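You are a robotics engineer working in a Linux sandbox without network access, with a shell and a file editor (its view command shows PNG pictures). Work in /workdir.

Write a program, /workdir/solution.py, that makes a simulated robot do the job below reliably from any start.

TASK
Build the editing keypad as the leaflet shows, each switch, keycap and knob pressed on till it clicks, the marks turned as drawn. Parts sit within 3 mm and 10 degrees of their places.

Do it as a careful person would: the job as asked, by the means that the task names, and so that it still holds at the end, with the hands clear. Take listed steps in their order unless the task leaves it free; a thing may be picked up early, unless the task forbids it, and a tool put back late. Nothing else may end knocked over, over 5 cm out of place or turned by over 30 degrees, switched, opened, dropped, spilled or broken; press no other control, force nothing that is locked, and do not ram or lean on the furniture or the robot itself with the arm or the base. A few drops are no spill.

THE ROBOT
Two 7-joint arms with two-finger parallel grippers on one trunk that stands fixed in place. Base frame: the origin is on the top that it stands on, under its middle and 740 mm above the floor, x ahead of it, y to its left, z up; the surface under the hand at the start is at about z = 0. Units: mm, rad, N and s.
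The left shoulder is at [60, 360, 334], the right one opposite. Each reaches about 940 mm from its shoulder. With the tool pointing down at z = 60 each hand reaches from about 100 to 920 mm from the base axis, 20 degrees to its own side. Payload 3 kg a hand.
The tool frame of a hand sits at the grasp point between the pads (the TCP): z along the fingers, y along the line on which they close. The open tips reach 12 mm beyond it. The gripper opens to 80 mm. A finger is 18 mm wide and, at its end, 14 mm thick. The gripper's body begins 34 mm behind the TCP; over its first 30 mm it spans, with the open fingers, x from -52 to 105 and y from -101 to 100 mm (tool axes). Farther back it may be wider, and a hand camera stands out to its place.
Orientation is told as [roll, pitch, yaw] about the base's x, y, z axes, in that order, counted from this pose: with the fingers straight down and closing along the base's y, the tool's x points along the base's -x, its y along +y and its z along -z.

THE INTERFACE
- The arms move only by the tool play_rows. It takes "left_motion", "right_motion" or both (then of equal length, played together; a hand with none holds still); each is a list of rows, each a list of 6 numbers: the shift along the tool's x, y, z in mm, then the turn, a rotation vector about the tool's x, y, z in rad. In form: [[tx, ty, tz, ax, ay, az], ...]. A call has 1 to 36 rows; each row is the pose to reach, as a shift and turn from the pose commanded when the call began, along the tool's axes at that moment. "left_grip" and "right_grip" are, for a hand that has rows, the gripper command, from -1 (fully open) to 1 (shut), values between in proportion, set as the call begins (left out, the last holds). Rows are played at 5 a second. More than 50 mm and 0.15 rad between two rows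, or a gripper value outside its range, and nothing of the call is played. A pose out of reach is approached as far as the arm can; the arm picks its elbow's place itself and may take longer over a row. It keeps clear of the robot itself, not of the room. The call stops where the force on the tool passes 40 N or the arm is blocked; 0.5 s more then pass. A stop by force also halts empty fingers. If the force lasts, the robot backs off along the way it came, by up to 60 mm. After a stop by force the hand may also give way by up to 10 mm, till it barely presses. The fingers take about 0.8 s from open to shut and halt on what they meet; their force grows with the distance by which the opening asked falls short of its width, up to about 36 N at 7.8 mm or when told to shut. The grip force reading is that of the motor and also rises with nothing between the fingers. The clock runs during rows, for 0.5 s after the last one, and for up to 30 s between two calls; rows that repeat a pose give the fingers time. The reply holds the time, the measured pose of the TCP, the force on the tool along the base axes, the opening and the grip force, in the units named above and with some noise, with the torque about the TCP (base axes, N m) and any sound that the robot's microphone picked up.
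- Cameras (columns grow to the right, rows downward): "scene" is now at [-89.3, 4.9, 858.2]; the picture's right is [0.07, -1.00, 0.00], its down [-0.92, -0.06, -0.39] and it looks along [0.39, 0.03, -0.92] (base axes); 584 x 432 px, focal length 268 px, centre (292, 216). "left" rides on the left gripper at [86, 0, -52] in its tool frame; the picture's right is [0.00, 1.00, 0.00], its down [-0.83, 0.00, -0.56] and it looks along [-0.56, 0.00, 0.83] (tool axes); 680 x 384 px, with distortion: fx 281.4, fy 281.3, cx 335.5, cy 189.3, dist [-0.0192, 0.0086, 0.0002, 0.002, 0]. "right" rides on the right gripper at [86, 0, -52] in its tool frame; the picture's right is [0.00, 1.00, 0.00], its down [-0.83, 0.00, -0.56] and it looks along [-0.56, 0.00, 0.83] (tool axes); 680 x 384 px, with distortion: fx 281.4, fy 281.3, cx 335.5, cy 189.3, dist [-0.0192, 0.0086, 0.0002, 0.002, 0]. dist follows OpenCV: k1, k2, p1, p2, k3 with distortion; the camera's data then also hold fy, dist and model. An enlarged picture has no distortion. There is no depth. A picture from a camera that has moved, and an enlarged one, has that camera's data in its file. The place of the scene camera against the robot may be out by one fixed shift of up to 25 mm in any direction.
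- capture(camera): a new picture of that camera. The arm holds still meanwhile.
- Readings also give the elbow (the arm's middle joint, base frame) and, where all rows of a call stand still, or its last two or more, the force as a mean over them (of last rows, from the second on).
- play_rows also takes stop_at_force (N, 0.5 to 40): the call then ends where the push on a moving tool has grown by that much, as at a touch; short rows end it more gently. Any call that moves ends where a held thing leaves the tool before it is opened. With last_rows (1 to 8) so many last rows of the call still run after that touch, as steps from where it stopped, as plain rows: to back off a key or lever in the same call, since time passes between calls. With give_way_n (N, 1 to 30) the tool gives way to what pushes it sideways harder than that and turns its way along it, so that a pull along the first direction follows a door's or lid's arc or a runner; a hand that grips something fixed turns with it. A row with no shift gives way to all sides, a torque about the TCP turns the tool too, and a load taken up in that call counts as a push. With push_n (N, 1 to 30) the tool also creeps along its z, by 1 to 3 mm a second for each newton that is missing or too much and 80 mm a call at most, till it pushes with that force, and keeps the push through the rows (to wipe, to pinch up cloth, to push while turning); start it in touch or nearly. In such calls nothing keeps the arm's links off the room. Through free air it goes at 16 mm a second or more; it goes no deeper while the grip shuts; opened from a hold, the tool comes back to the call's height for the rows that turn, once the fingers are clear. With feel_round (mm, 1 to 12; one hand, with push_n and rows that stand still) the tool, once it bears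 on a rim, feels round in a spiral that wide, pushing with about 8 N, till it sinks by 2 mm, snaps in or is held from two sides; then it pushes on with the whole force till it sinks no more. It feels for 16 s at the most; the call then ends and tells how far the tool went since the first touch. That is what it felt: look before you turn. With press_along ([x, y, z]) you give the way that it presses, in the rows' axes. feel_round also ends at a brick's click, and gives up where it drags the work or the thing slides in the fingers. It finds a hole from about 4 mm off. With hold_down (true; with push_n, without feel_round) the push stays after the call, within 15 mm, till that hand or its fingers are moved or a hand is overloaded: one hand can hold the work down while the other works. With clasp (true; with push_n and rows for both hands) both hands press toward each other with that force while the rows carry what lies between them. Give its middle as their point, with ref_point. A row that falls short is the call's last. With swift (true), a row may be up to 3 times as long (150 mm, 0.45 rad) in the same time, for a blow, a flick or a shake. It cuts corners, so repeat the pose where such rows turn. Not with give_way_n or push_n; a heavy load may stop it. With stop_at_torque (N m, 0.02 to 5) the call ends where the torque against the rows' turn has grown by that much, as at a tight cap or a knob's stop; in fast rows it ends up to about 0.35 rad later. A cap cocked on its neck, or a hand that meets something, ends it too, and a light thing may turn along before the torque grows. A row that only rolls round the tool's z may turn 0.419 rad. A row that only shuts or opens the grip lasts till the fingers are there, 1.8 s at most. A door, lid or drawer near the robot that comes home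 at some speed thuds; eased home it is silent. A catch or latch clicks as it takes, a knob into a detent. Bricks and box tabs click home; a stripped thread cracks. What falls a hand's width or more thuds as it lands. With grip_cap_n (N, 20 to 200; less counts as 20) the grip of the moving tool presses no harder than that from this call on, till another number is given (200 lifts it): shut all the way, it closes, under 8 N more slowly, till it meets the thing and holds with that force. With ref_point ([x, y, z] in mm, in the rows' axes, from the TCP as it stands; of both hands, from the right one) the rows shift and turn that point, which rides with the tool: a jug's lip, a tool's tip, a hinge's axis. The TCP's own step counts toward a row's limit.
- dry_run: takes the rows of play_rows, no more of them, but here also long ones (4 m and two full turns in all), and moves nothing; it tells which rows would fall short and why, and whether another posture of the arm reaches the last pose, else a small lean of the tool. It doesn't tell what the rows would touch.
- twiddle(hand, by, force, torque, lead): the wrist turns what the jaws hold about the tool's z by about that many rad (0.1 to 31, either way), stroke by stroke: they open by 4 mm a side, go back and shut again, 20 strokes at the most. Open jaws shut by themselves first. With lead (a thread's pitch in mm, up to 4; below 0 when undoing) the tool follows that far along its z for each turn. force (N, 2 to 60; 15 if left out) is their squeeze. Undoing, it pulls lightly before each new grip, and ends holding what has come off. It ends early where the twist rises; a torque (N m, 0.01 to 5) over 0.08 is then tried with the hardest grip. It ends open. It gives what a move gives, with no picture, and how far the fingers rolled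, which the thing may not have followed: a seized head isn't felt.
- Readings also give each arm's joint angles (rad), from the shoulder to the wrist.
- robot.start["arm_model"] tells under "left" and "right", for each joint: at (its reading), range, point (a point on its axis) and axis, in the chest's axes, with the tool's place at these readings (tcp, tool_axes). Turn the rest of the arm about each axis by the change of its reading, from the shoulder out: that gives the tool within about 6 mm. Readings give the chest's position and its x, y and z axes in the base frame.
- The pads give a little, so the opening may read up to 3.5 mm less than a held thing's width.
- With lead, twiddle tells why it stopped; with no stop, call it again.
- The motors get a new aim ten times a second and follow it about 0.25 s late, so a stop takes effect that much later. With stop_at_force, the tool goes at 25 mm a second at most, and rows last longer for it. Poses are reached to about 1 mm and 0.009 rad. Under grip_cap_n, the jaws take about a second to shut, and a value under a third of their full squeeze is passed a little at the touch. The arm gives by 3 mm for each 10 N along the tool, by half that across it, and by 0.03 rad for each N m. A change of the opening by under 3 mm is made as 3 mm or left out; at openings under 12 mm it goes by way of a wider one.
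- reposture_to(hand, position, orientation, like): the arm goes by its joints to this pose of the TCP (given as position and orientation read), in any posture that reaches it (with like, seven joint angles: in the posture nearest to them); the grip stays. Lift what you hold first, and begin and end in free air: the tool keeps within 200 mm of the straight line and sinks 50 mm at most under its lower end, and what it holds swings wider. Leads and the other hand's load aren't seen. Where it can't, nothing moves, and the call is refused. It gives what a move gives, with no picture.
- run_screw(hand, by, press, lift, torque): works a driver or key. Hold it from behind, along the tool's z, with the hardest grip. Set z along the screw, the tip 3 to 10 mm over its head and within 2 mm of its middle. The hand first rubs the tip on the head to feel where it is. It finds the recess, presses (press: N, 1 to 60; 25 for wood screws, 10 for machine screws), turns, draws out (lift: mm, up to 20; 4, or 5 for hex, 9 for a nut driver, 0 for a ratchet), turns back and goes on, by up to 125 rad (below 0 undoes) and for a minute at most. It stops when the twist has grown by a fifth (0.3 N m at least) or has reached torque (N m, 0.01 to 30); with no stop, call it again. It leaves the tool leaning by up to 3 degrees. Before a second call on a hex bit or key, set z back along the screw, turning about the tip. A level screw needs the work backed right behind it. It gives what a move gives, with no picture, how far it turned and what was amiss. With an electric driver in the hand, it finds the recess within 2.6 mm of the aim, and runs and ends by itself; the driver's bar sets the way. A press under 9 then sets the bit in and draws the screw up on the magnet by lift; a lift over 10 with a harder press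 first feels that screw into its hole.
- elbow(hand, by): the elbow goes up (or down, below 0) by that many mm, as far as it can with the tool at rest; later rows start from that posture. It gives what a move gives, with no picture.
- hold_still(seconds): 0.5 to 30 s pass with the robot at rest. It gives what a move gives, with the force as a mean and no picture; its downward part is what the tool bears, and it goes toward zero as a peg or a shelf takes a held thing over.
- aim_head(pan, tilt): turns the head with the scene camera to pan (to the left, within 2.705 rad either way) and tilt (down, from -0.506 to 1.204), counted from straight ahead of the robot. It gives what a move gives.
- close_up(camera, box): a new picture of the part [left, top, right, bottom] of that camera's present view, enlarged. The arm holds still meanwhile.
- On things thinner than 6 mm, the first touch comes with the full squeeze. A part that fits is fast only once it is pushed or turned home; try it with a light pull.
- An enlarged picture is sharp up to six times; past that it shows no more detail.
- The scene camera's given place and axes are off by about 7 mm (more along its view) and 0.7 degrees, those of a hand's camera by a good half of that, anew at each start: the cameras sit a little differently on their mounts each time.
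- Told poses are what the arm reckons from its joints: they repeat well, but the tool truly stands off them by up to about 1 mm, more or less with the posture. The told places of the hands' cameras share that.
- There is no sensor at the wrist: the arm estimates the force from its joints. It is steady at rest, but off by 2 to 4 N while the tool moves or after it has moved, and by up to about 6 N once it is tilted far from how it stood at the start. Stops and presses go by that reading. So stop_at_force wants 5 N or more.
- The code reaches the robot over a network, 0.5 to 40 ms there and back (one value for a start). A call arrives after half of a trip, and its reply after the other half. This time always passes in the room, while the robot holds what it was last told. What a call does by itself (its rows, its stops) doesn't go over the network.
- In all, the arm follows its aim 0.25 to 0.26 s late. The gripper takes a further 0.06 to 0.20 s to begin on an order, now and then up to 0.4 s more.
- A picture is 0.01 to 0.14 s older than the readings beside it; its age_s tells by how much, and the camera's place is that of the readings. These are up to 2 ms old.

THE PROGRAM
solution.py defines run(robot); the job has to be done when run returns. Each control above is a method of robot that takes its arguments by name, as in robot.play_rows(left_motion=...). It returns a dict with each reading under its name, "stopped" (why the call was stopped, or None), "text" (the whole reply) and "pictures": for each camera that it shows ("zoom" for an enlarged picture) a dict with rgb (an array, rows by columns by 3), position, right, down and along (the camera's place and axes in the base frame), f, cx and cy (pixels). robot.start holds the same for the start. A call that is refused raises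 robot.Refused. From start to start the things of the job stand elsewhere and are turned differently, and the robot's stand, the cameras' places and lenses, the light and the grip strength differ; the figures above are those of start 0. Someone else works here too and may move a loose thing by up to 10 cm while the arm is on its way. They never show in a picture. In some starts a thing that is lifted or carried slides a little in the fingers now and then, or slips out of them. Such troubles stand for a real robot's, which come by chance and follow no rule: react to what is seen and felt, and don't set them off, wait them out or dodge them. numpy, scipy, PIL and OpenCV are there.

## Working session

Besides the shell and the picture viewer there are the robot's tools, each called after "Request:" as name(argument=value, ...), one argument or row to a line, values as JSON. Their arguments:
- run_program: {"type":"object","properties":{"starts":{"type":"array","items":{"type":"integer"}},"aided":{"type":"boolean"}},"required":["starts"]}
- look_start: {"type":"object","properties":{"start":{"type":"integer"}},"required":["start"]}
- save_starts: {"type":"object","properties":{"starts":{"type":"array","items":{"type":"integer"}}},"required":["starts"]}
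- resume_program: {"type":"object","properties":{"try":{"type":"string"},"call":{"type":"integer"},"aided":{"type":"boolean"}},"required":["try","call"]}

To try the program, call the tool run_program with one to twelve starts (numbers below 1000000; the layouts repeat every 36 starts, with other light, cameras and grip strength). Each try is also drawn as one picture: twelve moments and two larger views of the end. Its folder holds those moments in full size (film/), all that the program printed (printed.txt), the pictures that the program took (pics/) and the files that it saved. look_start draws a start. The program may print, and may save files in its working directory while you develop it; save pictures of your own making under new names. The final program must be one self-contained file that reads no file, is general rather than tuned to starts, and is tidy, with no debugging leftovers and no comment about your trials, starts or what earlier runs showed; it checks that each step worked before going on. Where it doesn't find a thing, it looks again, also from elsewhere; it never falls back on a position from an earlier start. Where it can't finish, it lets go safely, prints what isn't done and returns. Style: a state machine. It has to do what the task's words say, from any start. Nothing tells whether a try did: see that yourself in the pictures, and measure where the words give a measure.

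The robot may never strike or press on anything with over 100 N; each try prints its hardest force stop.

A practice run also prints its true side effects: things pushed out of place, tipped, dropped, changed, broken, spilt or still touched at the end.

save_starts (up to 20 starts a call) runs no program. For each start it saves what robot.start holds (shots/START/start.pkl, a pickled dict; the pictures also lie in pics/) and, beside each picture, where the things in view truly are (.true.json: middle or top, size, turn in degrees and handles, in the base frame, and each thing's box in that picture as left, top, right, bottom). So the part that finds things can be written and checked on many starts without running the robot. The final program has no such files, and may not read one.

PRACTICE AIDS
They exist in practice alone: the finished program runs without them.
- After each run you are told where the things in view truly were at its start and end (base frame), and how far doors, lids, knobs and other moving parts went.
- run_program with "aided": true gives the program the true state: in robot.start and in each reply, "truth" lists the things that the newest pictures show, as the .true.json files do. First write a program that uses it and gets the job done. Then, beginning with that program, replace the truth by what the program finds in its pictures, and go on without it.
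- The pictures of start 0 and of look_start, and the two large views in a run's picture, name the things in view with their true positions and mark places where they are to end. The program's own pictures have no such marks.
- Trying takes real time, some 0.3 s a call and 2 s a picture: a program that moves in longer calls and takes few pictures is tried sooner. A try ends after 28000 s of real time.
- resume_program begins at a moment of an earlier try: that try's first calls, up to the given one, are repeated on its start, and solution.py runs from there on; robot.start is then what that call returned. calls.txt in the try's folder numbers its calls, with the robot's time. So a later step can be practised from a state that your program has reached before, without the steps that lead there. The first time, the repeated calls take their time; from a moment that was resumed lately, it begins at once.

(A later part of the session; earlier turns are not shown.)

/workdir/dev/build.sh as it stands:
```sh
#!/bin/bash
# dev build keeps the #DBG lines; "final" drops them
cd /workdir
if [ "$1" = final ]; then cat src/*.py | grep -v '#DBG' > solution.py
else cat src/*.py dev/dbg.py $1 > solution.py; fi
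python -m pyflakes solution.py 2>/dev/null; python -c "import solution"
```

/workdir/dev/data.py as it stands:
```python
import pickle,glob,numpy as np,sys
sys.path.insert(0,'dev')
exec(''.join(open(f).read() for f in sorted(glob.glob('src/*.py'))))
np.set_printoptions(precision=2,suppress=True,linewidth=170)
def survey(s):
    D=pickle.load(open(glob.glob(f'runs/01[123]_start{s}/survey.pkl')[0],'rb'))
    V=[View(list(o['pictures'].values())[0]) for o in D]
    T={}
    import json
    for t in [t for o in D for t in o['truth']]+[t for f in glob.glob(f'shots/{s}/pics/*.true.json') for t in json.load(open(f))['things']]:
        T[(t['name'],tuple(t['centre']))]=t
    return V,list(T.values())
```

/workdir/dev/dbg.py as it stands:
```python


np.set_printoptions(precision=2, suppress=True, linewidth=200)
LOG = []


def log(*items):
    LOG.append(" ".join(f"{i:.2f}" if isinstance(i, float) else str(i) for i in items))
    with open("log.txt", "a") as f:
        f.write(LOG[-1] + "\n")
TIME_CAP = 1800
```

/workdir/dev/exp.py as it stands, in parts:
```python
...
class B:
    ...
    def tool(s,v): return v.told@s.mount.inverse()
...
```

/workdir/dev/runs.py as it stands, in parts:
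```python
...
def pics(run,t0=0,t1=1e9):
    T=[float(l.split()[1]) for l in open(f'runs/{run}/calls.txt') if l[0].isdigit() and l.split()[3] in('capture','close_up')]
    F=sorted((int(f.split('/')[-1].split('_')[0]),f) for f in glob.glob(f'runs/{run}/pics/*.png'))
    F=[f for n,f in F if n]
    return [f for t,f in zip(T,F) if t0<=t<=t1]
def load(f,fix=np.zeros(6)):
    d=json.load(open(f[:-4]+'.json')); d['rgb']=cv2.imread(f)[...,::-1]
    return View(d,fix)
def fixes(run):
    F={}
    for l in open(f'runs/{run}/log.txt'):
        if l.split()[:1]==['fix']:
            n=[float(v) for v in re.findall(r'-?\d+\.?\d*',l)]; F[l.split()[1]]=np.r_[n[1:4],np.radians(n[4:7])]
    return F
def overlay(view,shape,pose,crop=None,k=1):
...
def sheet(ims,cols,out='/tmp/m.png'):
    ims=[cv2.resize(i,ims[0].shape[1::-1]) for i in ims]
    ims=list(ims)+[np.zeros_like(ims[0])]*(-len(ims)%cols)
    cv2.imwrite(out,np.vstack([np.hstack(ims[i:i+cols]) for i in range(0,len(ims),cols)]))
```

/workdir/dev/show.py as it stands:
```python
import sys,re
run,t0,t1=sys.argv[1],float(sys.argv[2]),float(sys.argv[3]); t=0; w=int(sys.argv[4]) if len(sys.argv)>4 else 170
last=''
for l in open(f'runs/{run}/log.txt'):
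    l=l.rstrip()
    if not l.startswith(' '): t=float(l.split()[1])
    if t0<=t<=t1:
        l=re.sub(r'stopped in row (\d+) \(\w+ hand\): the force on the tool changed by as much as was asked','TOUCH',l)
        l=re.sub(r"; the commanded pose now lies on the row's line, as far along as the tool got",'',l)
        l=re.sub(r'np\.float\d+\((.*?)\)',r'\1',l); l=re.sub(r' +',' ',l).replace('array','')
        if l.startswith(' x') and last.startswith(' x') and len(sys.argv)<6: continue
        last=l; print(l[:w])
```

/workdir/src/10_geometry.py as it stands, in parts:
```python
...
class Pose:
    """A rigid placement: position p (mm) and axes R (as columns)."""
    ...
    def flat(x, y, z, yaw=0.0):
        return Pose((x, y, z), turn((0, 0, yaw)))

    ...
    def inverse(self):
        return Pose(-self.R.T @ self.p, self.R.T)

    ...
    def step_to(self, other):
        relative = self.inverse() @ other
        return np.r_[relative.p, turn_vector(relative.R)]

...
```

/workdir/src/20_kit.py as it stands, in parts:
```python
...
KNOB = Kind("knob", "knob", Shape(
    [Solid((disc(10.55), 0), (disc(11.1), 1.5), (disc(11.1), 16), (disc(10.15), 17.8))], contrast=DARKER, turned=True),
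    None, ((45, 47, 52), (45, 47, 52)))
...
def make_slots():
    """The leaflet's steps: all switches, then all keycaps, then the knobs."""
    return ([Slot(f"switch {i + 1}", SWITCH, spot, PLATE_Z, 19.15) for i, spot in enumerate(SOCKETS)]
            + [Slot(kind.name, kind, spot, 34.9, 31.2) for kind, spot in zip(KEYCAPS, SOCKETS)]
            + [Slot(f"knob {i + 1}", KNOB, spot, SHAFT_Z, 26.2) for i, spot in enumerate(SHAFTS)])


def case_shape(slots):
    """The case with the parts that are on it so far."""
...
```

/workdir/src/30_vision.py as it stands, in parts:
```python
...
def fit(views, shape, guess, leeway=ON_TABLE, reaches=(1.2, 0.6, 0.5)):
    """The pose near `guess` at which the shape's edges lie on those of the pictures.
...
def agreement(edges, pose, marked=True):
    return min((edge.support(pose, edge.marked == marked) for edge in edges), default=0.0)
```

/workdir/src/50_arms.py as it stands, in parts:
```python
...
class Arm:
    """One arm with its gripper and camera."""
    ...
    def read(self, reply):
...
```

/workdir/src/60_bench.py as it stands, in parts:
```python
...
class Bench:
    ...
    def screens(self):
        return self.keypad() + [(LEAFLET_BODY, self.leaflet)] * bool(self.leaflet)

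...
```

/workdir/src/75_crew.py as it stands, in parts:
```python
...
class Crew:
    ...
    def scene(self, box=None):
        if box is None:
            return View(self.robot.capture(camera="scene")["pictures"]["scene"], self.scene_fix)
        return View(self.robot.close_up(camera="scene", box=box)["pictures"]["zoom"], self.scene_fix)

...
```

```bash
cd /workdir && python dev/show.py 034_start157 1034 1340 210 | cut -c1-210 | head -100
```

```text
check 1034.30
 after [ 0.33 -0.07 -0. ] -0.23 1.00
choose 1034.30
 JOB right knob [311.12 198.65 16.5 2.62 0. ] -> knob 1 [247.25 70.15 54.86 1.57 0. ] 1
approach 1034.30
 seen [-0.17 0.06 0. ] 0.70
take 1037.00
 creep [-0.85 0.19 0.4 ] [ 0. 0.11 -0.29]
 gripped 0.40 21.20
carry 1042.10
aim 1045.90
 held [ 1.61 0.02 -0.02] [-0.09 -0.24 -0. ] 1.00 1.00 [ 2.11 0.02 16.88]
 case [225.84 137.21 0.66] -89.95 [-0.14 -0.11 0.3 ]
carry 1047.90
aim 1049.80
 held [1.57 0. 0.02] [-0.1 -0.24 -0. ] 0.93 0.93 [ 2.07 0. 16.92]
 case [226.16 137.22 0.44] -89.99 [ 0.31 0.02 -0.22]
carry 1051.80
aim 1053.70
 held [1.65 0.02 0.01] [-0.05 -0.18 -0. ] 0.97 0.97 [ 2.15 0.02 16.91]
 case [225.71 137.35 0.43] -90.00 [-0.44 0.12 -0.01]
carry 1055.70
aim 1057.70
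 held [1.61 0. 0.04] [-0.05 -0.17 -0. ] 0.93 0.93 [ 2.11 0. 16.94]
mishap 1057.70
 MISHAP 21.20 [246.8 70.3 85.4]
carry 1059.50
set_down 1062.60
 creep [0.9 0.38 0.48] [ 0. 0.11 -0.41]
 set down [310.7 -29.53 9.5 ] [('knob', ([310.41, -30.15, 0. ]))]
choose 1069.70
 JOB right knob [310.41 -30.15 16.5 1.57 0. ] -> knob 2 [202.72 70.1 54.93 1.57 0. ] 1
approach 1069.70
 seen [0.06 0.03 0. ] 0.79
take 1071.30
 creep [0.12 0.02 0.5 ] [-0. 0.11 0.1 ]
 gripped 0.40 21.20
carry 1078.50
aim 1081.80
 held [ 0.88 0.03 -0.05] [-0.29 -0.06 -0. ] 0.98 0.98 [ 1.06 0.03 16.85]
 case [225.39 136.8 0.79] -89.93 [-0.33 -0.55 0.36]
 creep [ 0.04 -0.25 0.17] [ 0.11 0.23 -0.12]
press 1085.20
 touch 4.34 False 13.30
 . right 1090.90 TOUCH snap [202.6 70.7 38.6] [-1.3 0.6 1.5] 21.20
 push 17.04 True [-1.3 0.6 1.5]
check 1093.20
 after [ 0.68 -0.45 -0. ] 0.00 0.88
choose 1093.20
 JOB right knob [112.37 -18.9 15.4 2.88 -0.3 ] -> None [256.29 -39.99 15.4 3.14 -0.3 ] 1
approach 1093.20
 seen [ 4.49 -1.62 -0. ] 0.69
take 1097.90
 creep [-0.06 -0.29 -0.1 ] [-0.23 -0.17 -0.18]
 gripped -0.10 20.40
carry 1102.90
 reposture refused
 x right [256.29 -39.99 15.4 3.14 -0.3 ] 1 row 5, 6 (row 5: the arm would meet the robot's body; short by 7.0 mm and 1.239 rad; another posture of the arm reaches the last pose)
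mishap 1109.50
 MISHAP 20.40 [330.1 0.3 199.9]
 x right [256.35 -39.97 15.36 3.14 -0.3 ] 1 row 5, 6 (row 5: the arm would meet the robot's body; short by 7.0 mm and 1.239 rad; another posture of the arm reaches the last pose)
carry 1110.90
 reposture refused
set_down 1114.60
 creep [-0.39 0.04 0.24] [ 0.27 0.11 -0.05]
 set down [247.74 -39.81 9.07] [('knob', ([253.09, -39.99, 0. ]))]
choose 1122.00
 JOB right knob [253.09 -39.99 16.5 1.57 0. ] -> knob 1 [246.46 69.58 55.29 1.57 0. ] 1
approach 1127.60
 seen [-0.55 0.57 0. ] 0.73
take 1130.90
 creep [-0.23 0.02 -0.1 ] [ 0. 0. -0.01]
 gripped -0.20 21.20
carry 1138.10
aim 1141.30
 held [1.08 0.03 0.12] [-0.33 -0.01 -0. ] 1.00 1.00 [ 1.14 0.03 16.42]
 case [225.13 136.77 0.56] -90.20 [-0.25 -0.03 -0.23]
carry 1143.30
aim 1145.20
 held [1.06 0.03 0.15] [-0.31 -0.04 -0. ] 1.00 1.00 [ 1.11 0.03 16.45]
 case [225.35 136.69 0.55] -90.34 [ 0.22 -0.08 -0. ]
carry 1147.20
aim 1149.10
 held [0.99 0.03 0.19] [-0.34 -0.02 -0. ] 1.00 1.00 [ 1.04 0.03 16.49]
 case [225.61 136.78 0.41] -90.19 [ 0.26 0.09 -0.15]
carry 1151.10
aim 1153.00
 held [1. 0.03 0.21] [-0.31 -0.03 -0. ] 1.00 1.00 [ 1.05 0.03 16.51]
mishap 1153.00
 MISHAP 21.20 [246.2 68.7 85.3]
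carry 1154.70
set_down 1158.20
 creep [-0. -0.64 0.28] [-0.17 0.23 0.2 ]
 set down [299.98 -70.67 8.9 ] [('knob', ([299.2, -70.8, 0. ]))]
choose 1165.40
 case [229.04 142.79 -2.41] -90.12 [ 3.43 6.01 -2.82]
 fix left 1 [0. 0. 0.] [0. 0. 0.] [225.61 136.78 0. ] -90.19 0.00 False
 case [229.04 142.79 -2.41] -90.12 [ 3.43 6. -2.41]
 fix left 1 [0. 0. 0.] [0. 0. 0.] [225.61 136.78 0. ] -90.19 0.00 False
 x left [270.61 136.78 150. -2.43 0. ] 1 row 1 (row 1: the arm can't take that pose from this posture; short by 19.0 mm and 0.384 rad; another posture of the arm reaches the last pose)
```

```bash
cd /workdir && cat src/30_vision.py; cat > /tmp/a.py <<'E'
exec(open('/workdir/dev/runs.py').read())
P=pics('034_start157',1045,1062)[:4]+pics('034_start156',1583,1600)[:2]
print(P)
sheet([cv2.imread(f) for f in P[:6]],2)
E
python /tmp/a.py
```

```text
# ---------------------------------------------------------------- pictures

class View:
    """One picture with its camera. `fix` corrects the told place of the camera, along its own axes.
    `tool` is the pose of the hand that took it; `screens` are (solid, pose) pairs that block the view."""

    def __init__(self, picture, fix=np.zeros(6)):
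        self.tool, self.screens = None, []
        self.image = np.asarray(picture["rgb"], np.float32)
        left, _, right = np.linalg.svd(np.array([picture["right"], picture["down"], picture["along"]]).T)
        self.told = Pose(picture["position"], left @ right)
        self.camera = self.told.nudged(fix)
        self.focal = np.array([picture["f"], picture.get("fy", picture["f"])])
        self.centre = np.array([picture["cx"], picture["cy"]]) - 0.5
        self.dist = picture.get("dist")
        self.size = np.array(self.image.shape[1::-1])

    def distort(self, xy):
        if self.dist is None:
            return xy
        k1, k2, p1, p2, k3 = self.dist
        x, y = np.clip(xy[..., 0], -2, 2), np.clip(xy[..., 1], -2, 2)
        r = x * x + y * y
        gain = r * (k1 + r * (k2 + r * k3))
        return xy + np.stack([x * gain + 2 * p1 * x * y + p2 * (r + 2 * x * x),
                              y * gain + p1 * (r + 2 * y * y) + 2 * p2 * x * y], -1)

    def project(self, points):
        local = (np.asarray(points, float) - self.camera.p) @ self.camera.R
        return self.centre + self.focal * self.distort(local[..., :2] / np.maximum(local[..., 2:], 1e-3))

    def on_level(self, pixels, z):
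        wanted = xy = (np.asarray(pixels, float) - self.centre) / self.focal
        for _ in range(4):
            xy = xy + wanted - self.distort(xy)
        return self.along_rays(self.camera(np.concatenate([xy, np.ones_like(xy[..., :1])], -1)), z)

    def along_rays(self, points, z):
        """The points moved along the lines of sight to this height."""
        rays = points - self.camera.p
        return self.camera.p + rays * (z - self.camera.p[2]) / np.minimum(rays[..., 2:], -1e-3)

    def inside(self, pixels, margin=0.0):
        return np.all((pixels >= margin) & (pixels <= self.size - 1 - margin), -1)

    def hidden(self, points, screens, grow=0.5):
        """Which of the points lie behind one of these screens."""
        behind, rays = np.zeros(len(points), bool), points - self.camera.p
        rays /= np.linalg.norm(rays, axis=1, keepdims=True)
        for solid, place in screens:
            back, toward = place.inverse(), place(solid.middle) - self.camera.p
            near = toward @ toward - (rays @ toward) ** 2 < (solid.radius + 2 * grow) ** 2
            if near.any():
                behind[near] |= solid.hides(back(self.camera.p), back(points[near]), grow)
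        return behind

    def scale(self, point):
        """Pixels per mm at a point."""
        return self.focal[0] / max(1.0, (point - self.camera.p) @ self.camera.R[:, 2])

    def sample(self, pixels, image=None):
        pixels = pixels.astype(np.float32)
        return cv2.remap(self.image if image is None else image, pixels[..., 0], pixels[..., 1],
                         cv2.INTER_LINEAR, borderMode=cv2.BORDER_REPLICATE)

    def flatten(self, pose, half, density):
        """The x-y plane of `pose` as seen square on (columns along x, rows along y), and where it is in view."""
        xs, ys = (np.arange(-round(h * density), round(h * density) + 1) / density for h in np.broadcast_to(half, 2))
        x, y = np.meshgrid(xs, ys)
        pixels = self.project(pose(np.stack([x, y, np.zeros_like(x)], -1)))
        blur = 0.4 * self.scale(pose.p) / density
        image = cv2.GaussianBlur(self.image, (0, 0), min(blur, 4.0)) if blur > 0.6 else self.image
        return self.sample(pixels, image), self.inside(pixels)


class Edges:
    """Points along the visible edges of a shape in one view, and where the picture shows those edges."""

    def __init__(self, view, shape, pose):
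        self.view = view
        eye = pose.inverse()(view.camera.p)
        outlines = [solid.points[cv2.convexHull(view.project(pose(solid.points)).astype(np.float32),
                                                clockwise=True, returnPoints=False)[:, 0]] for solid in shape.solids]
        points, tangents, contrasts, owners = [], [], [], []
        for index, (outline, contrast) in enumerate([(outline, shape.contrast) for outline in outlines] + shape.marks):
            sides = np.roll(outline, -1, 0) - outline
            lengths = np.linalg.norm(sides, axis=1)
            counts = np.maximum((lengths > 0.6) * 1, (lengths / shape.spacing - 0.8).astype(int))
            side = np.repeat(np.arange(len(outline)), counts)
            share = (np.arange(len(side)) - (np.cumsum(counts) - counts)[side] + 1) / (counts[side] + 1)
            points.append(outline[side] + sides[side] * share[:, None])
            tangents.append(sides[side] / lengths[side, None])
            contrasts += [contrast] * len(side)
            owners += [index] * len(side)
        points = np.vstack(points)
        seen = (pose(points) - view.camera.p) @ view.camera.R[:, 2] > 20
        for index, solid in enumerate(shape.solids):
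            seen &= ~solid.hides(eye, points, 0.1 if solid.points[:, 2].max() > 15 else -0.08) | np.equal(owners, index)
        for solid in shape.covers:
            seen &= ~solid.hides(eye, points)
        seen &= ~view.hidden(pose(points), view.screens)
        self.points, self.tangents, self.contrasts = points[seen], np.vstack(tangents)[seen], np.array(contrasts)[seen]
        self.marked = self.contrasts.any(1) & (np.array(owners)[seen] >= len(outlines))

    def measure(self, pose, reach):
        """Looks across each edge, `reach` mm to both sides, for the sharpest change of colour."""
        view = self.view
        pixels = view.project(pose(self.points))
        self.scale = view.scale(pose(np.average(self.points, 0, view.inside(pixels) + 1e-6)))
        along = view.project(pose(self.points + 0.1 * self.tangents)) - pixels
        along /= np.linalg.norm(along, axis=1, keepdims=True) + 1e-9
        self.normals = np.stack([along[:, 1], -along[:, 0]], 1)
        span = max(2.0, round(reach * self.scale))
        offsets = np.arange(-span - 2.5, span + 2.6, 0.5)
        across = pixels[:, None] + offsets[None, :, None] * self.normals[:, None]
        spread = max(0.6, 0.12 * self.scale)
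        profile = sum(view.sample(across + k * spread * along[:, None]) for k in (-1, 0, 1)) / 3
        slope = ndimage.gaussian_filter1d(profile, 2.0, axis=1, order=1) * 2
        grey = slope.mean(2, keepdims=True)
        strength = np.where(self.contrasts.any(1)[:, None], (slope * self.contrasts[:, None]).sum(2),
                            np.linalg.norm(slope - 0.4 * grey, axis=2))
        favoured = strength * (1 - 0.3 * (offsets / span) ** 2)
        best, rows = favoured[:, 5:-5].argmax(1) + 5, np.arange(len(pixels))
        before, peak, after = (strength[rows, best + k] for k in (-1, 0, 1))
        fine = 0.5 * (before - after) / np.minimum(before - 2 * peak + after, -1e-6)
        self.in_view = view.inside(pixels, span + 2)
        self.found = pixels + (offsets[best] + 0.5 * np.clip(fine, -1, 1))[:, None] * self.normals
        clearness = np.clip(peak / (0.06 * profile.mean((1, 2)) + 2.0), 0, 1)
        self.weights = clearness * (np.abs(fine) < 1.5) * self.in_view * np.where(self.marked, 1.0, 0.5)

    def misses(self, pose):
        return ((self.view.project(pose(self.points)) - self.found) * self.normals).sum(1) / self.scale

    def support(self, pose, chosen=True):
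        """The share of the chosen points in view that lie on a clear edge."""
        chosen = chosen & self.in_view
        good = np.abs(self.misses(pose)) < max(0.4, 0.7 / self.scale)
        good &= self.weights > np.where(self.marked, 0.3, 0.12)
        return float(good[chosen].sum() / max(chosen.sum(), 12))


ON_TABLE = np.array([5, 5, 0.001, 1e-5, 1e-5, 1.0])


def fit(views, shape, guess, leeway=ON_TABLE, reaches=(1.2, 0.6, 0.5)):
    """The pose near `guess` at which the shape's edges lie on those of the pictures.
    `leeway` is how far each of its six coordinates may be expected to be off."""
    pose, step, leeway = guess, np.zeros(6), np.r_[leeway[:5], 1e-5 if shape.turned else leeway[5]]
    deltas = np.diag([0.02, 0.02, 0.02, 0.002, 0.002, 0.002])
    for reach in reaches:
        edges = [Edges(view, shape, pose) for view in views]
        edges = [edge for edge in edges if len(edge.points)]
        if not edges:
            return guess, []
        for edge in edges:
            edge.measure(pose, reach)
        weights = np.concatenate([edge.weights for edge in edges])

        def misses(at):
            placed = guess.nudged(at)
            return np.concatenate([edge.misses(placed) for edge in edges])

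        slopes = np.stack([(misses(step + delta) - misses(step)) / delta.sum() for delta in deltas], 1)
        for tolerance in np.maximum(np.array([1.0, 0.5, 0.3, 0.2]) * reach, 0.4):
            miss = misses(step)
            trust = weights / (1 + (miss / tolerance) ** 2) ** 2 / 0.3 ** 2
            normal = slopes.T @ (slopes * trust[:, None]) + np.diag(leeway ** -2.0)
            step = step - np.linalg.solve(normal, slopes.T @ (trust * miss) + step / leeway ** 2)
        pose = guess.nudged(step)
    return pose, edges


def agreement(edges, pose, marked=True):
    return min((edge.support(pose, edge.marked == marked) for edge in edges), default=0.0)


['runs/034_start157/pics/1039_zoom.png', 'runs/034_start157/pics/1040_right.png', 'runs/034_start157/pics/1043_zoom.png', 'runs/034_start157/pics/1047_zoom.png', 'runs/034_start156/pics/1341_zoom.png', 'runs/034_start156/pics/1342_right.png']
```

View /tmp/m.png

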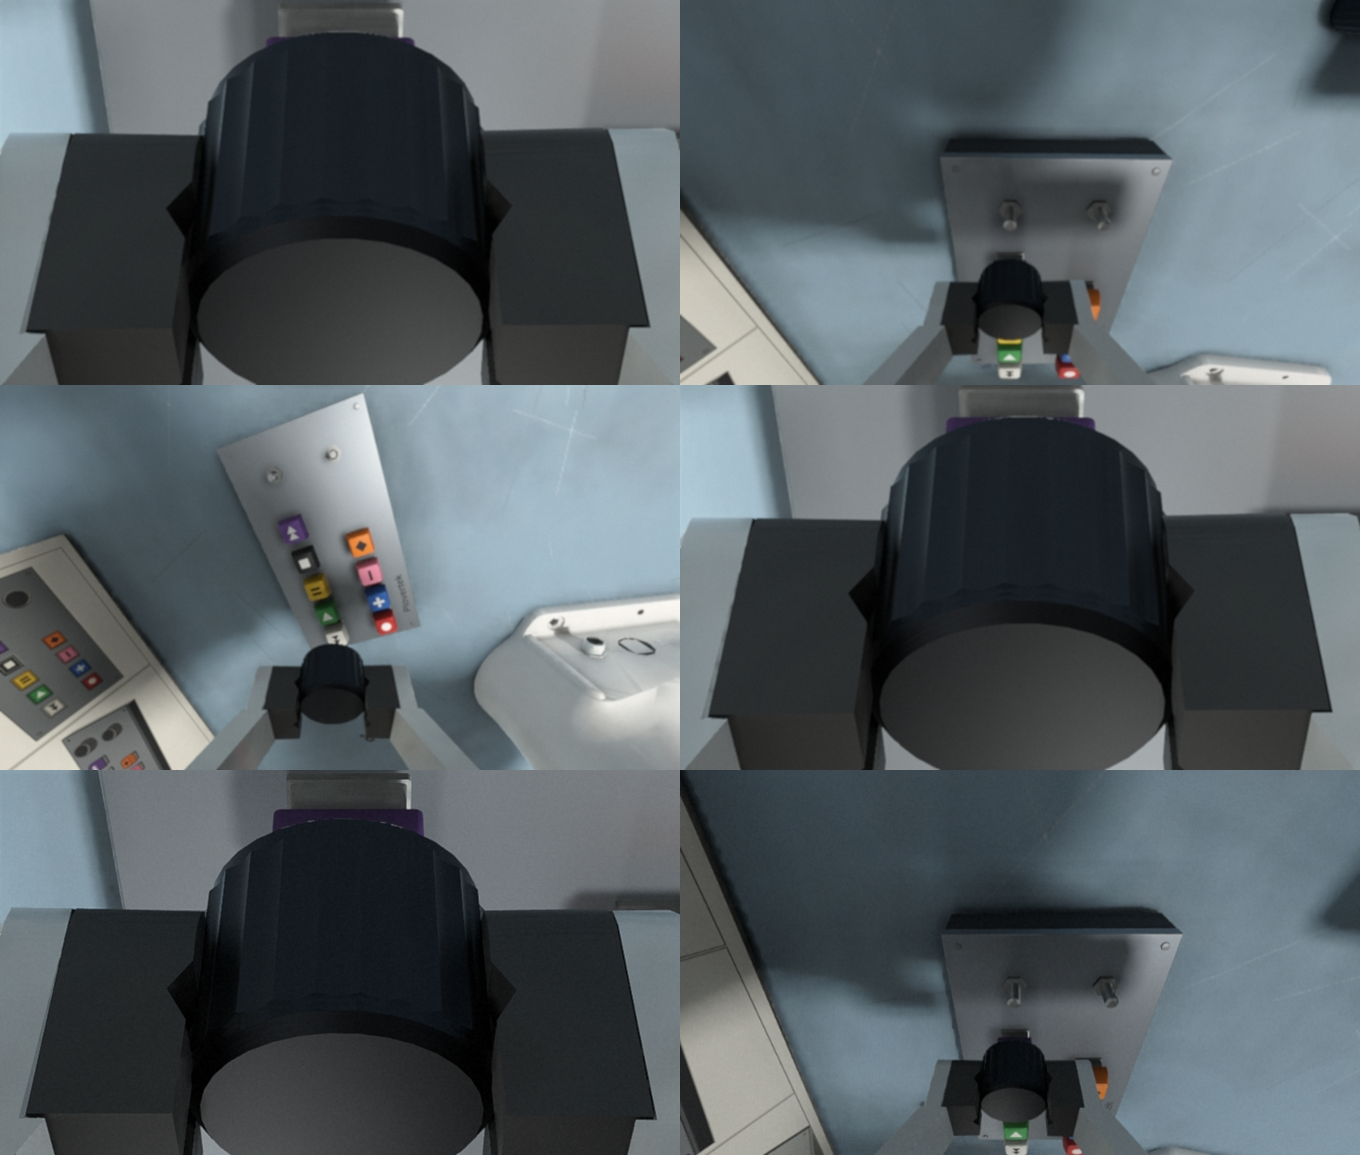

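```bash
cd /workdir && python dev/show.py 034_start157 1165 1330 250 all| cut -c1-250 | head -40; grep -n "reposture" runs/034_start157/calls.txt | tail -12 | cut -c1-260
```

```text
choose 1165.40
 case [229.04 142.79 -2.41] -90.12 [ 3.43 6.01 -2.82]
 fix left 1 [0. 0. 0.] [0. 0. 0.] [225.61 136.78 0. ] -90.19 0.00 False
 case [229.04 142.79 -2.41] -90.12 [ 3.43 6. -2.41]
 fix left 1 [0. 0. 0.] [0. 0. 0.] [225.61 136.78 0. ] -90.19 0.00 False
 x left [270.61 136.78 150. -2.43 0. ] 1 row 1 (row 1: the arm can't take that pose from this posture; short by 19.0 mm and 0.384 rad; another posture of the arm reaches the last pose)
 ASTRAY [-37.87 109.39 15.7 -0.27 -0.27 -1.49] [-1.74 -0.01 2.59 2.87 -0.28 -0.09 0.21] {'stopped': None, 'left hand out of reach, approached as far as the arm can': 'row 2 (row 2: joint 3 at its end (1 is at the shoulder); short by 6.0 mm and 0.0 ra
 x left [225.61 91.78 150. -2.43 0. ] 1 row 1 (row 1: the arm can't take that pose from this posture; short by 34.0 mm and 0.489 rad; another posture of the arm reaches the last pose)
 case [229.05 142.75 -2.06] -90.15 [ 3.44 5.97 -2.06]
 fix left 1 [0. 0. 0.] [0. 0. 0.] [225.61 136.78 0. ] -90.19 0.00 False
 case [229.05 142.75 -2.06] -90.15 [ 3.44 5.97 -2.06]
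 fix left 1 [0. 0. 0.] [0. 0. 0.] [225.61 136.78 0. ] -90.19 0.00 False
 x left [330. 0. 200. 0. 0.] 1 row 5, 6, 7 (row 5: joint 2, 7 at its end (1 is at the shoulder); short by 8.0 mm and 1.449 rad; another posture of the arm reaches the last pose)
 x left [330. 0. 200. 0. 0.] 3 row 7, 8, 9, 10 (row 7: joint 2, 7 at its end (1 is at the shoulder); short by 1.0 mm and 1.449 rad; another posture of the arm reaches the last pose)
 x left [330. 0. 200. 0. 0.] 6 row 8, 9, 10, 11 (row 8: the arm would meet the robot's body; short by 1.0 mm and 1.396 rad; another posture of the arm reaches the last pose)
 case [229.32 142.89 -2.06] -90.10 [ 3.71 6.11 -2.06]
 fix left 1 [0. 0. 0.] [0. 0. 0.] [225.61 136.78 0. ] -90.19 0.00 False
 case [229.32 142.89 -2.06] -90.10 [ 3.71 6.11 -2.06]
 fix left 1 [0. 0. 0.] [0. 0. 0.] [225.61 136.78 0. ] -90.19 0.00 False
 x left [270.61 136.78 150. -2.43 0. ] 1 row 1 (row 1: joint 3 at its end (1 is at the shoulder); short by 17.0 mm and 0.332 rad; another posture of the arm reaches the last pose)
 ASTRAY [-37.49 110.64 14.9 -0.27 -0.27 -1.48] [-1.76 -0.01 2.6 2.86 -0.3 -0.09 0.22] {'stopped': None, 'left hand out of reach, approached as far as the arm can': 'row 2 (row 2: joint 3 at its end (1 is at the shoulder); short by 5.0 mm and 0.0 rad)
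 ASTRAY [ 25.63 104.18 14.1 -0.27 -0.27 -1.47] [-1.76 -0.01 2.6 2.86 -0.31 -0.07 0.21] {'stopped': None, 'left hand out of reach, approached as far as the arm can': "row 1 (row 1: the arm can't take that pose from this posture; short by 7.0 mm and 0.
 case [229.2 142.59 -2.07] -90.12 [ 3.59 5.81 -2.07]
 case [223.46 129.08 -1.97] -89.97 [ -5.74 -13.52 0.1 ]
 fix left 2 [0. 0. 0.] [0. 0. 0.] [225.61 136.78 0. ] -90.19 0.00 False
 case [229.2 142.59 -2.07] -90.12 [ 3.59 5.81 -2.07]
 case [223.46 129.08 -1.97] -89.97 [ -5.74 -13.52 0.1 ]
 fix left 2 [0. 0. 0.] [0. 0. 0.] [225.61 136.78 0. ] -90.19 0.00 False
 x left [330. 0. 200. 0. 0.] 1 row 5, 6, 7 (row 5: joint 7 at its end (1 is at the shoulder); short by 8.0 mm and 1.466 rad; another posture of the arm reaches the last pose)
 x left [330. 0. 200. 0. 0.] 3 row 7, 8, 9, 10 (row 7: joint 2, 7 at its end (1 is at the shoulder); short by 2.0 mm and 1.449 rad; another posture of the arm reaches the last pose)
 x left [330. 0. 200. 0. 0.] 6 row 8, 9, 10, 11 (row 8: the arm would meet the robot's body; short by 1.0 mm and 1.431 rad; another posture of the arm reaches the last pose)
 JOB right knob [299.2 -70.8 13.3 1.57 0. ] -> None [ 340. -110. 13.3 1.57 -0. ] 1
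approach 1305.10
 seen [ 0.23 -0.13 0. ] 0.63
take 1308.80
 creep [-0.13 -0.07 -0.3 ] [-0.11 0. -0.13]
 gripped -0.20 21.20
carry 1313.90
set_down 1316.70
 creep [-0.2 -0.5 0.7] [-0. 0. -0.31]
1487:1487 1643.8 s reposture_to
1488:1488 1647.0 s reposture_to
1532:1532 1706.2 s reposture_to
1578:1578 1765.5 s reposture_to
1579:1579 1768.5 s reposture_to
1580:1580 1771.8 s reposture_to
1601:1601 1795.2 s reposture_to
1602:1602 1798.5 s reposture_to
1603:1603 1801.8 s reposture_to
1645:1645 1861.0 s reposture_to
1704:1704 1935.8 s reposture_to
1705:1705 1939.1 s reposture_to
```

```bash
cd /workdir && cat > /tmp/a.py <<'E'
exec(open('/workdir/dev/runs.py').read())
ims=[]
for run,f,c in (('034_start157','1040_right.png',(225.84,137.21,0.5,-89.95)),):
    v=load(f'runs/{run}/pics/{f}',fixes(run)['right'])
    st=pickle.load(open('shots/0/start.pkl','rb'))
    class Fake: start=st
    a=Arm(Fake,'right'); v.tool=v.told@a.mount.inverse(); w=21.2
    fingers = [v.tool @ Pose.flat(0, 0, 0, yaw) @ Pose((0, w / 2, 0)) for yaw in (0, np.pi)]
    v.screens = [(PALM, v.tool)] + [(solid, finger) for solid in FINGER for finger in fingers]
    kp=v.tool@Pose((2.1,0,16.9)); v.screens.append((KNOB.body,Pose(kp.p)))
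    S=make_slots()
    for s in S[:18]: s.filled=True
    sh=case_shape(S); g=Pose.flat(*c[:3],np.radians(c[3]))
    pose, _ = fit([v], sh, g, np.array([8, 8, 1, 1e-5, 1e-5, 0.05]), (5, 2.5, 1.2))
    print(g.step_to(pose))
    pose, edges = fit([v], sh, pose, np.array([2, 2, 1, .002, .002, 0.02]), (0.8, 0.5))
    print(g.step_to(pose),agreement(edges,pose),agreement(edges,pose,False),(edges[0].marked&edges[0].in_view).sum())
    ims+= [overlay(v,sh,g,k=3)[400:,600:1500],overlay(v,sh,pose,k=3)[400:,600:1500]]
sheet(ims,2)
E
python /tmp/a.py
```

```text
[ 0.75 -0.17  0.11 -0.    0.   -0.  ]
[ 0.53 -0.18  0.03 -0.    0.   -0.  ] 0.4186046511627907 0.9169675090252708 43
```

View /tmp/m.png

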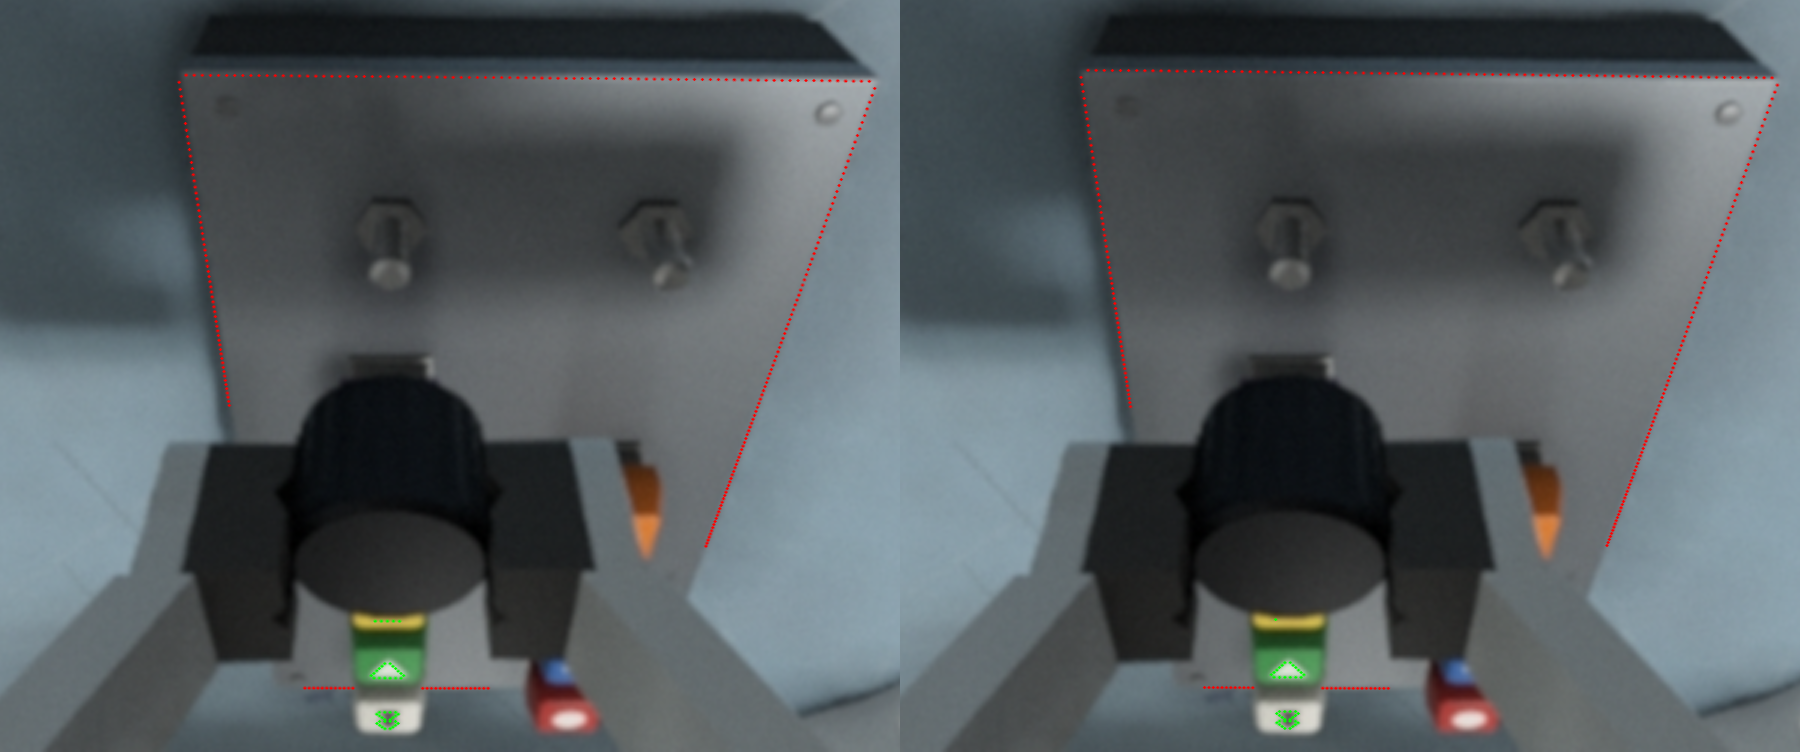

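```bash
cd /workdir && for s in 152 145 160; do echo == $s; head -c 1500 runs/034_start$s/log.txt | head -7 | cut -c1-260; ls runs/034_start$s/film | head -3; done; cat > /tmp/a.py <<'E'
import cv2,glob,numpy as np
ims=[]
for s in (152,145,160):
    f=sorted(glob.glob(f'runs/034_start{s}/film/*'))[0]
    a=cv2.imread(f); print(a.shape)
    row=[a]+[cv2.imread(f'runs/034_start{s}/pics/000_{c}.png') for c in ('scene','left')]
    ims.append(np.hstack([cv2.resize(i,(int(i.shape[1]*400/i.shape[0]),400)) for i in row]))
cv2.imwrite('/tmp/m.png',np.vstack(ims))
E
python /tmp/a.py
```

```text
== 152
clear_view 0.00
   . left 1.00 stopped in row 3 (left hand): the arm was blocked; the commanded pose is now the measured one None [669.4  48.  271.2] [ 0.7  0.  -0.4] 80.10
find_case 11.10
   . left 16.30 stopped in row 3 (left hand): the force on the tool passed its limit at 43 N (the readings are from after the stop); the commanded pose is now the measured one None [314.  -13.1 213. ] [-0.4 -3.4  2.5] 80.10
   . left 18.00 stopped in row 6 (left hand): the force on the tool passed its limit at 41 N (the readings are from after the stop); the commanded pose is now the measured one None [268.1 -42.8 200. ] [ 0.8 -1.7  0.9] 80.10
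   ASTRAY [-0.2   2.37 -5.5  -0.02 -0.01 -0.  ] [ 1.08 -0.07  0.14  2.66 -0.01  0.55 -0.08] {'stopped': None, "left joints allow a turn about the tool's z of": [3.491, -2.094], 'stops so far': '3, the hardest at 43 N'}
   . left 21.00 stopped in row 4 (left hand): the force on the tool passed its limit at 40 N (the readings are from after the stop); the commanded pose is now the measured one None [203.  -44.4 160.7] [ 1.4 -1.1  0.6] 80.10
00_0s.png
01_16s.png
02_41s.png
== 145
clear_view 0.00
   . left 2.20 stopped in row 9 (left hand): the arm was blocked (hand on something outside); the commanded pose is now the measured one None [671.4   8.2 270.8] [-1.7 -0.4  0.2] 80.00
   . left 3.30 stopped in row 3 (left hand): the force on the tool passed its limit at 40 N (the readings are from after the stop); the commanded pose is now the measured one None [621.1   8.3 270.7] [-1.3 -0.1  0.1] 80.00
   . left 10.70 stopped (left hand): the arm was blocked; the commanded pose is now the measured one None [624.8  54.  270.6] [-1.8  0.3  0.3] 80.00
find_case 10.70
   . left 13.30 stopped (left hand): the force on the tool passed its limit at 40 N (the readings are from after the stop); the commanded pose is now the measured one None [387.  -10.9 230.8] [-1.1  2.4  4.2] 80.00
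   . left 14.70 stopped in row 5 (left hand): the force on the tool passed its limit at 53 N (the readings are from after the stop); the commanded pose is now the measured one None [336.2 -27.4 231.1] [ 1.6 -0.7  0. ] 80.00
00_0s.png
01_17s.png
02_38s.png
== 160
clear_view 0.00
   . left 1.90 stopped in row 7 (left hand): the arm was blocked (hand on something outside); the commanded pose is now the measured one None [651.9 141.6 271. ] [ 0.7  0.3 -1.9] 79.90
   . left 2.70 stopped in row 2 (left hand): the arm was blocked (hand on something outside); the commanded pose is now the measured one None [648.2 142.3 271.2] [ 1.4  0.7 -0.8] 79.90
   . left 10.40 stopped (left hand): the arm was blocked; the commanded pose is now the measured one None [646.5 161.5 271. ] [ 0.9  0.6 -2.4] 79.90
find_case 10.40
    case [241.62   4.8   -2.37] 6.10 [ 11.62 -11.87  -2.37]
    case [236.83   4.38  -2.37] 6.40 [-4.79 -0.42  0.01]
00_0s.png
01_40s.png
02_84s.png
(400, 640, 3)
(400, 640, 3)
(400, 640, 3)
```

View /tmp/m.png

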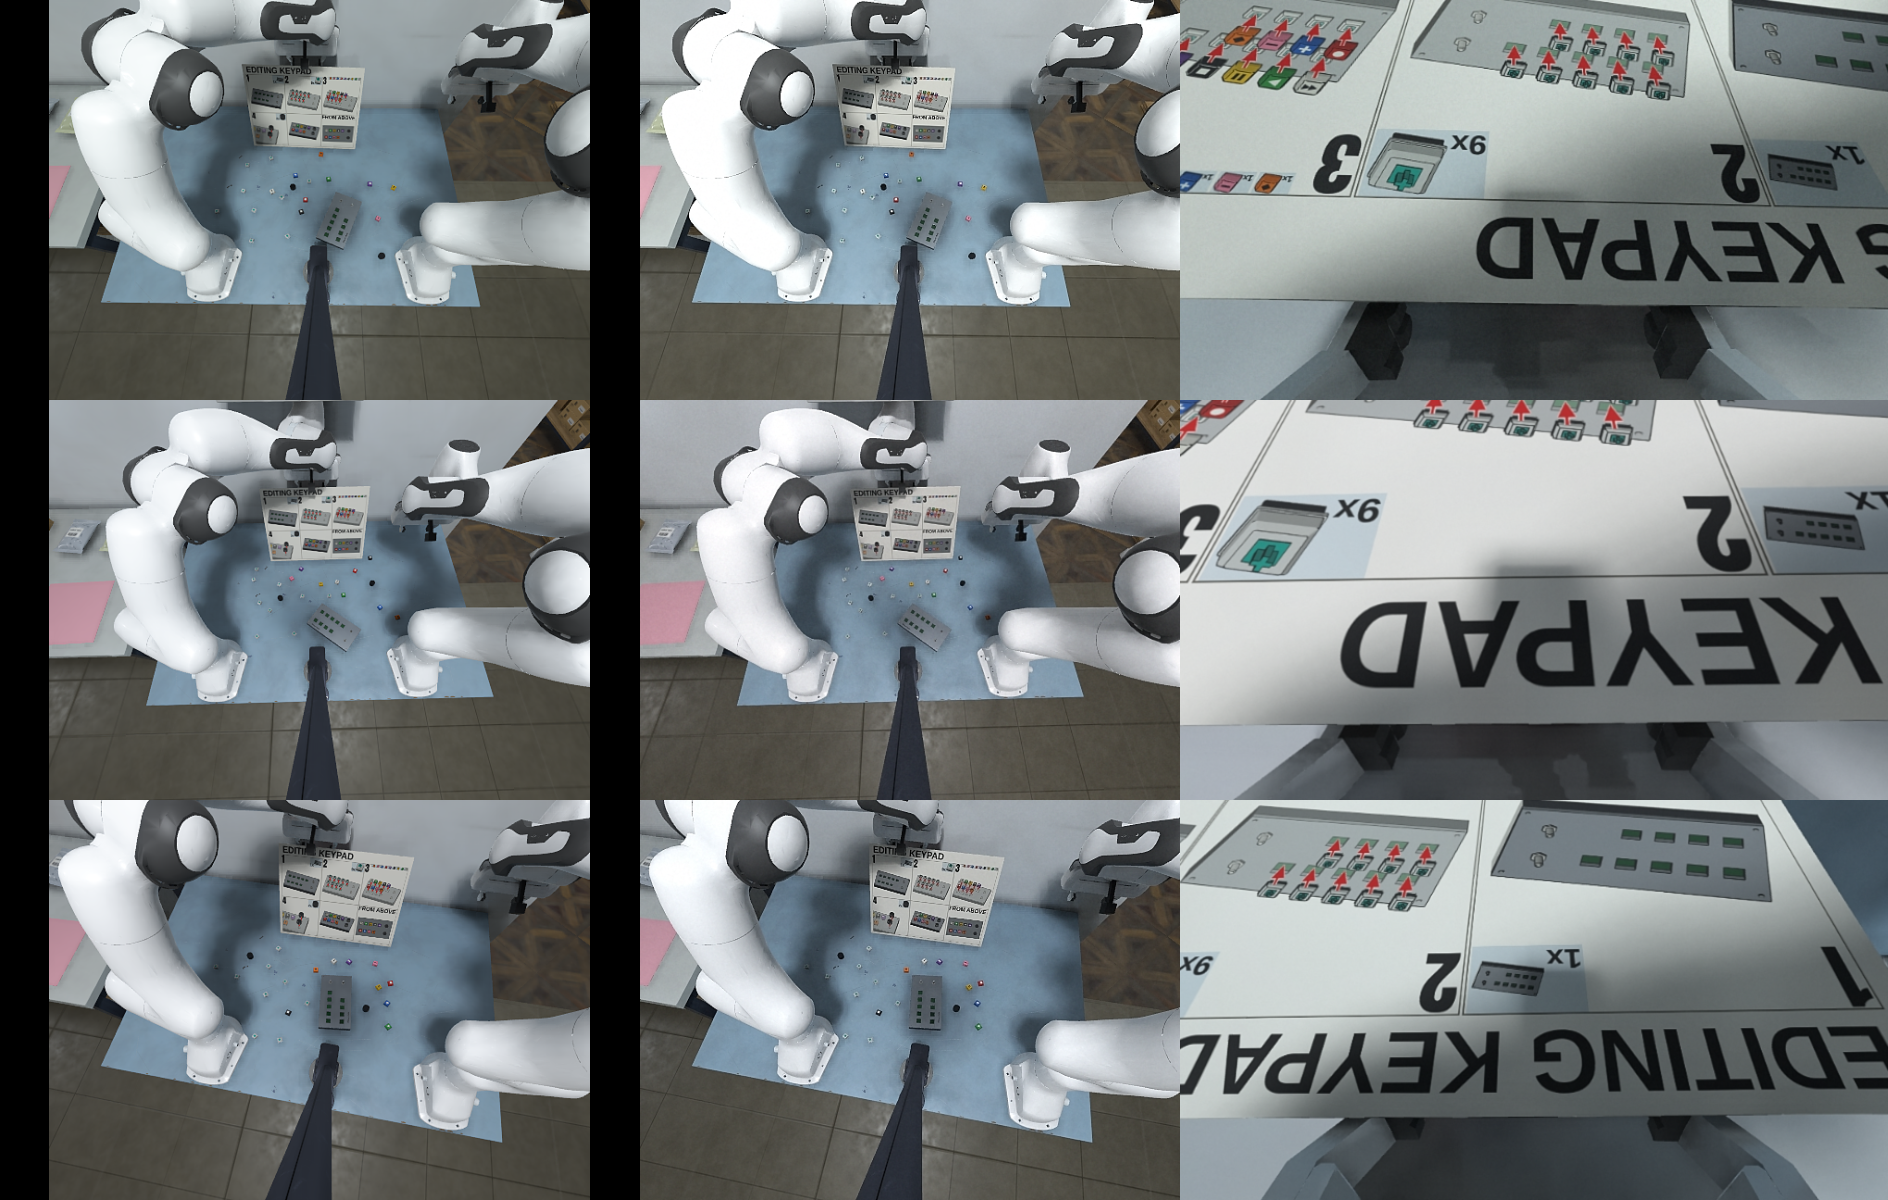

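```bash
cd /workdir && cat > dev/x_lookup.py <<'E'
def run(robot):
    robot.aim_head(pan=0.0, tilt=0.3)
    robot.capture(camera="scene")
    robot.aim_head(pan=0.9, tilt=0.3)
    robot.capture(camera="scene")
    robot.aim_head(pan=-0.9, tilt=0.3)
    robot.capture(camera="scene")
E
dev/build.sh dev/x_lookup.py
```

```text
(no output)
```

Request:
run_program(
  starts=[152,145,160,126],
)

```text
start 152: the program ran to its end; ended at 5 s after 6 calls; force stops 0; side effects: none; picture: runs/035_start152/film.png
truly, at the start (base frame, mm): keypad case middle [187.0, -74.0, 19.0], turned -23.0 degrees; red keycap middle [267.0, 52.0, 5.0], turned 1.0 degrees; pink keycap middle [196.0, -218.0, 5.0], turned -33.0 degrees; knurled knob middle [318.0, 102.0, 9.0], turned 60.0 degrees; knurled knob middle [59.0, -219.0, 9.0], turned -28.0 degrees; leaflet middle [599.0, 61.0, 133.0], turned -92.0 degrees
truly, at the end (base frame, mm): leaflet middle [599.0, 61.0, 133.0], turned -92.0 degrees

start 145: the program ran to its end; ended at 5 s after 6 calls; force stops 0; side effects: none; picture: runs/035_start145/film.png
truly, at the start (base frame, mm): keypad case middle [169.0, -67.0, 19.0], turned -128.0 degrees; white keycap middle [374.0, -93.0, 5.0], turned 157.0 degrees; black keycap middle [497.0, -252.0, 5.0], turned 2.0 degrees; red keycap middle [430.0, -176.0, 5.0], turned -113.0 degrees; knurled knob middle [302.0, 152.0, 9.0], turned -141.0 degrees; knurled knob middle [364.0, -245.0, 9.0], turned -60.0 degrees; leaflet middle [588.0, -4.0, 133.0], turned -89.0 degrees
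truly, at the end (base frame, mm): white keycap middle [374.0, -93.0, 5.0], turned 157.0 degrees; black keycap middle [497.0, -252.0, 5.0], turned 2.0 degrees; red keycap middle [430.0, -176.0, 5.0], turned -113.0 degrees; knurled knob middle [364.0, -245.0, 9.0], turned -60.0 degrees; leaflet middle [588.0, -4.0, 133.0], turned -89.0 degrees

start 160: the program ran to its end; ended at 6 s after 6 calls; force stops 0; side effects: none; picture: runs/035_start160/film.png
truly, at the start (base frame, mm): keypad case middle [239.0, 6.0, 19.0], turned 6.0 degrees; white keycap middle [398.0, 37.0, 5.0], turned -35.0 degrees; green keycap middle [185.0, -179.0, 5.0], turned -136.0 degrees; yellow keycap middle [323.0, -134.0, 5.0], turned -49.0 degrees; black keycap middle [177.0, 158.0, 5.0], turned -105.0 degrees; red keycap middle [345.0, -174.0, 5.0], turned -71.0 degrees; blue keycap middle [267.0, -168.0, 5.0], turned 60.0 degrees; key switch middle [77.0, 248.0, 8.0], turned -122.0 degrees; pink keycap middle [415.0, -113.0, 5.0], turned -101.0 degrees; orange keycap middle [352.0, 95.0, 5.0], turned 9.0 degrees; knurled knob middle [366.0, 343.0, 9.0], turned 108.0 degrees; knurled knob middle [235.0, -99.0, 9.0], turned 131.0 degrees; leaflet middle [587.0, 49.0, 133.0], turned -89.0 degrees
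truly, at the end (base frame, mm): leaflet middle [587.0, 49.0, 133.0], turned -89.0 degrees

start 126: the program ran to its end; ended at 5 s after 6 calls; force stops 0; side effects: none; picture: runs/035_start126/film.png
truly, at the start (base frame, mm): keypad case middle [152.0, 163.0, 19.0], turned 9.0 degrees; white keycap middle [309.0, 233.0, 5.0], turned 112.0 degrees; key switch middle [456.0, 356.0, 8.0], turned 81.0 degrees; green keycap middle [436.0, 240.0, 5.0], turned 18.0 degrees; yellow keycap middle [221.0, 30.0, 5.0], turned 90.0 degrees; key switch middle [282.0, 84.0, 8.0], turned 81.0 degrees; black keycap middle [399.0, 112.0, 5.0], turned -173.0 degrees; purple keycap middle [319.0, 110.0, 5.0], turned -143.0 degrees; key switch middle [498.0, 432.0, 8.0], turned 32.0 degrees; red keycap middle [322.0, -14.0, 5.0], turned 2.0 degrees; blue keycap middle [360.0, 225.0, 5.0], turned -146.0 degrees; pink keycap middle [259.0, 21.0, 5.0], turned -174.0 degrees; orange keycap middle [148.0, -113.0, 5.0], turned 1.0 degrees; knurled knob middle [249.0, -64.0, 9.0], turned 35.0 degrees; leaflet middle [586.0, 98.0, 133.0], turned -92.0 degrees
truly, at the end (base frame, mm): key switch middle [456.0, 356.0, 8.0], turned 81.0 degrees; green keycap middle [436.0, 240.0, 5.0], turned 18.0 degrees; key switch middle [498.0, 432.0, 8.0], turned 32.0 degrees; leaflet middle [586.0, 98.0, 133.0], turned -92.0 degrees
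```

```bash
cd /workdir && cat > /tmp/a.py <<'E'
import cv2,glob,numpy as np
ims=[]
for s in (152,145,126):
    F=[f for f in sorted(glob.glob(f'runs/035_start{s}/pics/*scene.png')) if '000_' not in f]
    print(F)
    ims.append(np.hstack([cv2.imread(f) for f in (F[-2],F[-3],F[-1])]) if len(F)==3 else np.hstack([cv2.imread(f) for f in (F[3],F[1],F[5])]))
cv2.imwrite('/tmp/m.png',np.vstack(ims))
E
python /tmp/a.py
```

```text
['runs/035_start152/pics/002_scene.png', 'runs/035_start152/pics/004_scene.png', 'runs/035_start152/pics/006_scene.png']
['runs/035_start145/pics/002_scene.png', 'runs/035_start145/pics/004_scene.png', 'runs/035_start145/pics/006_scene.png']
['runs/035_start126/pics/002_scene.png', 'runs/035_start126/pics/004_scene.png', 'runs/035_start126/pics/006_scene.png']
```

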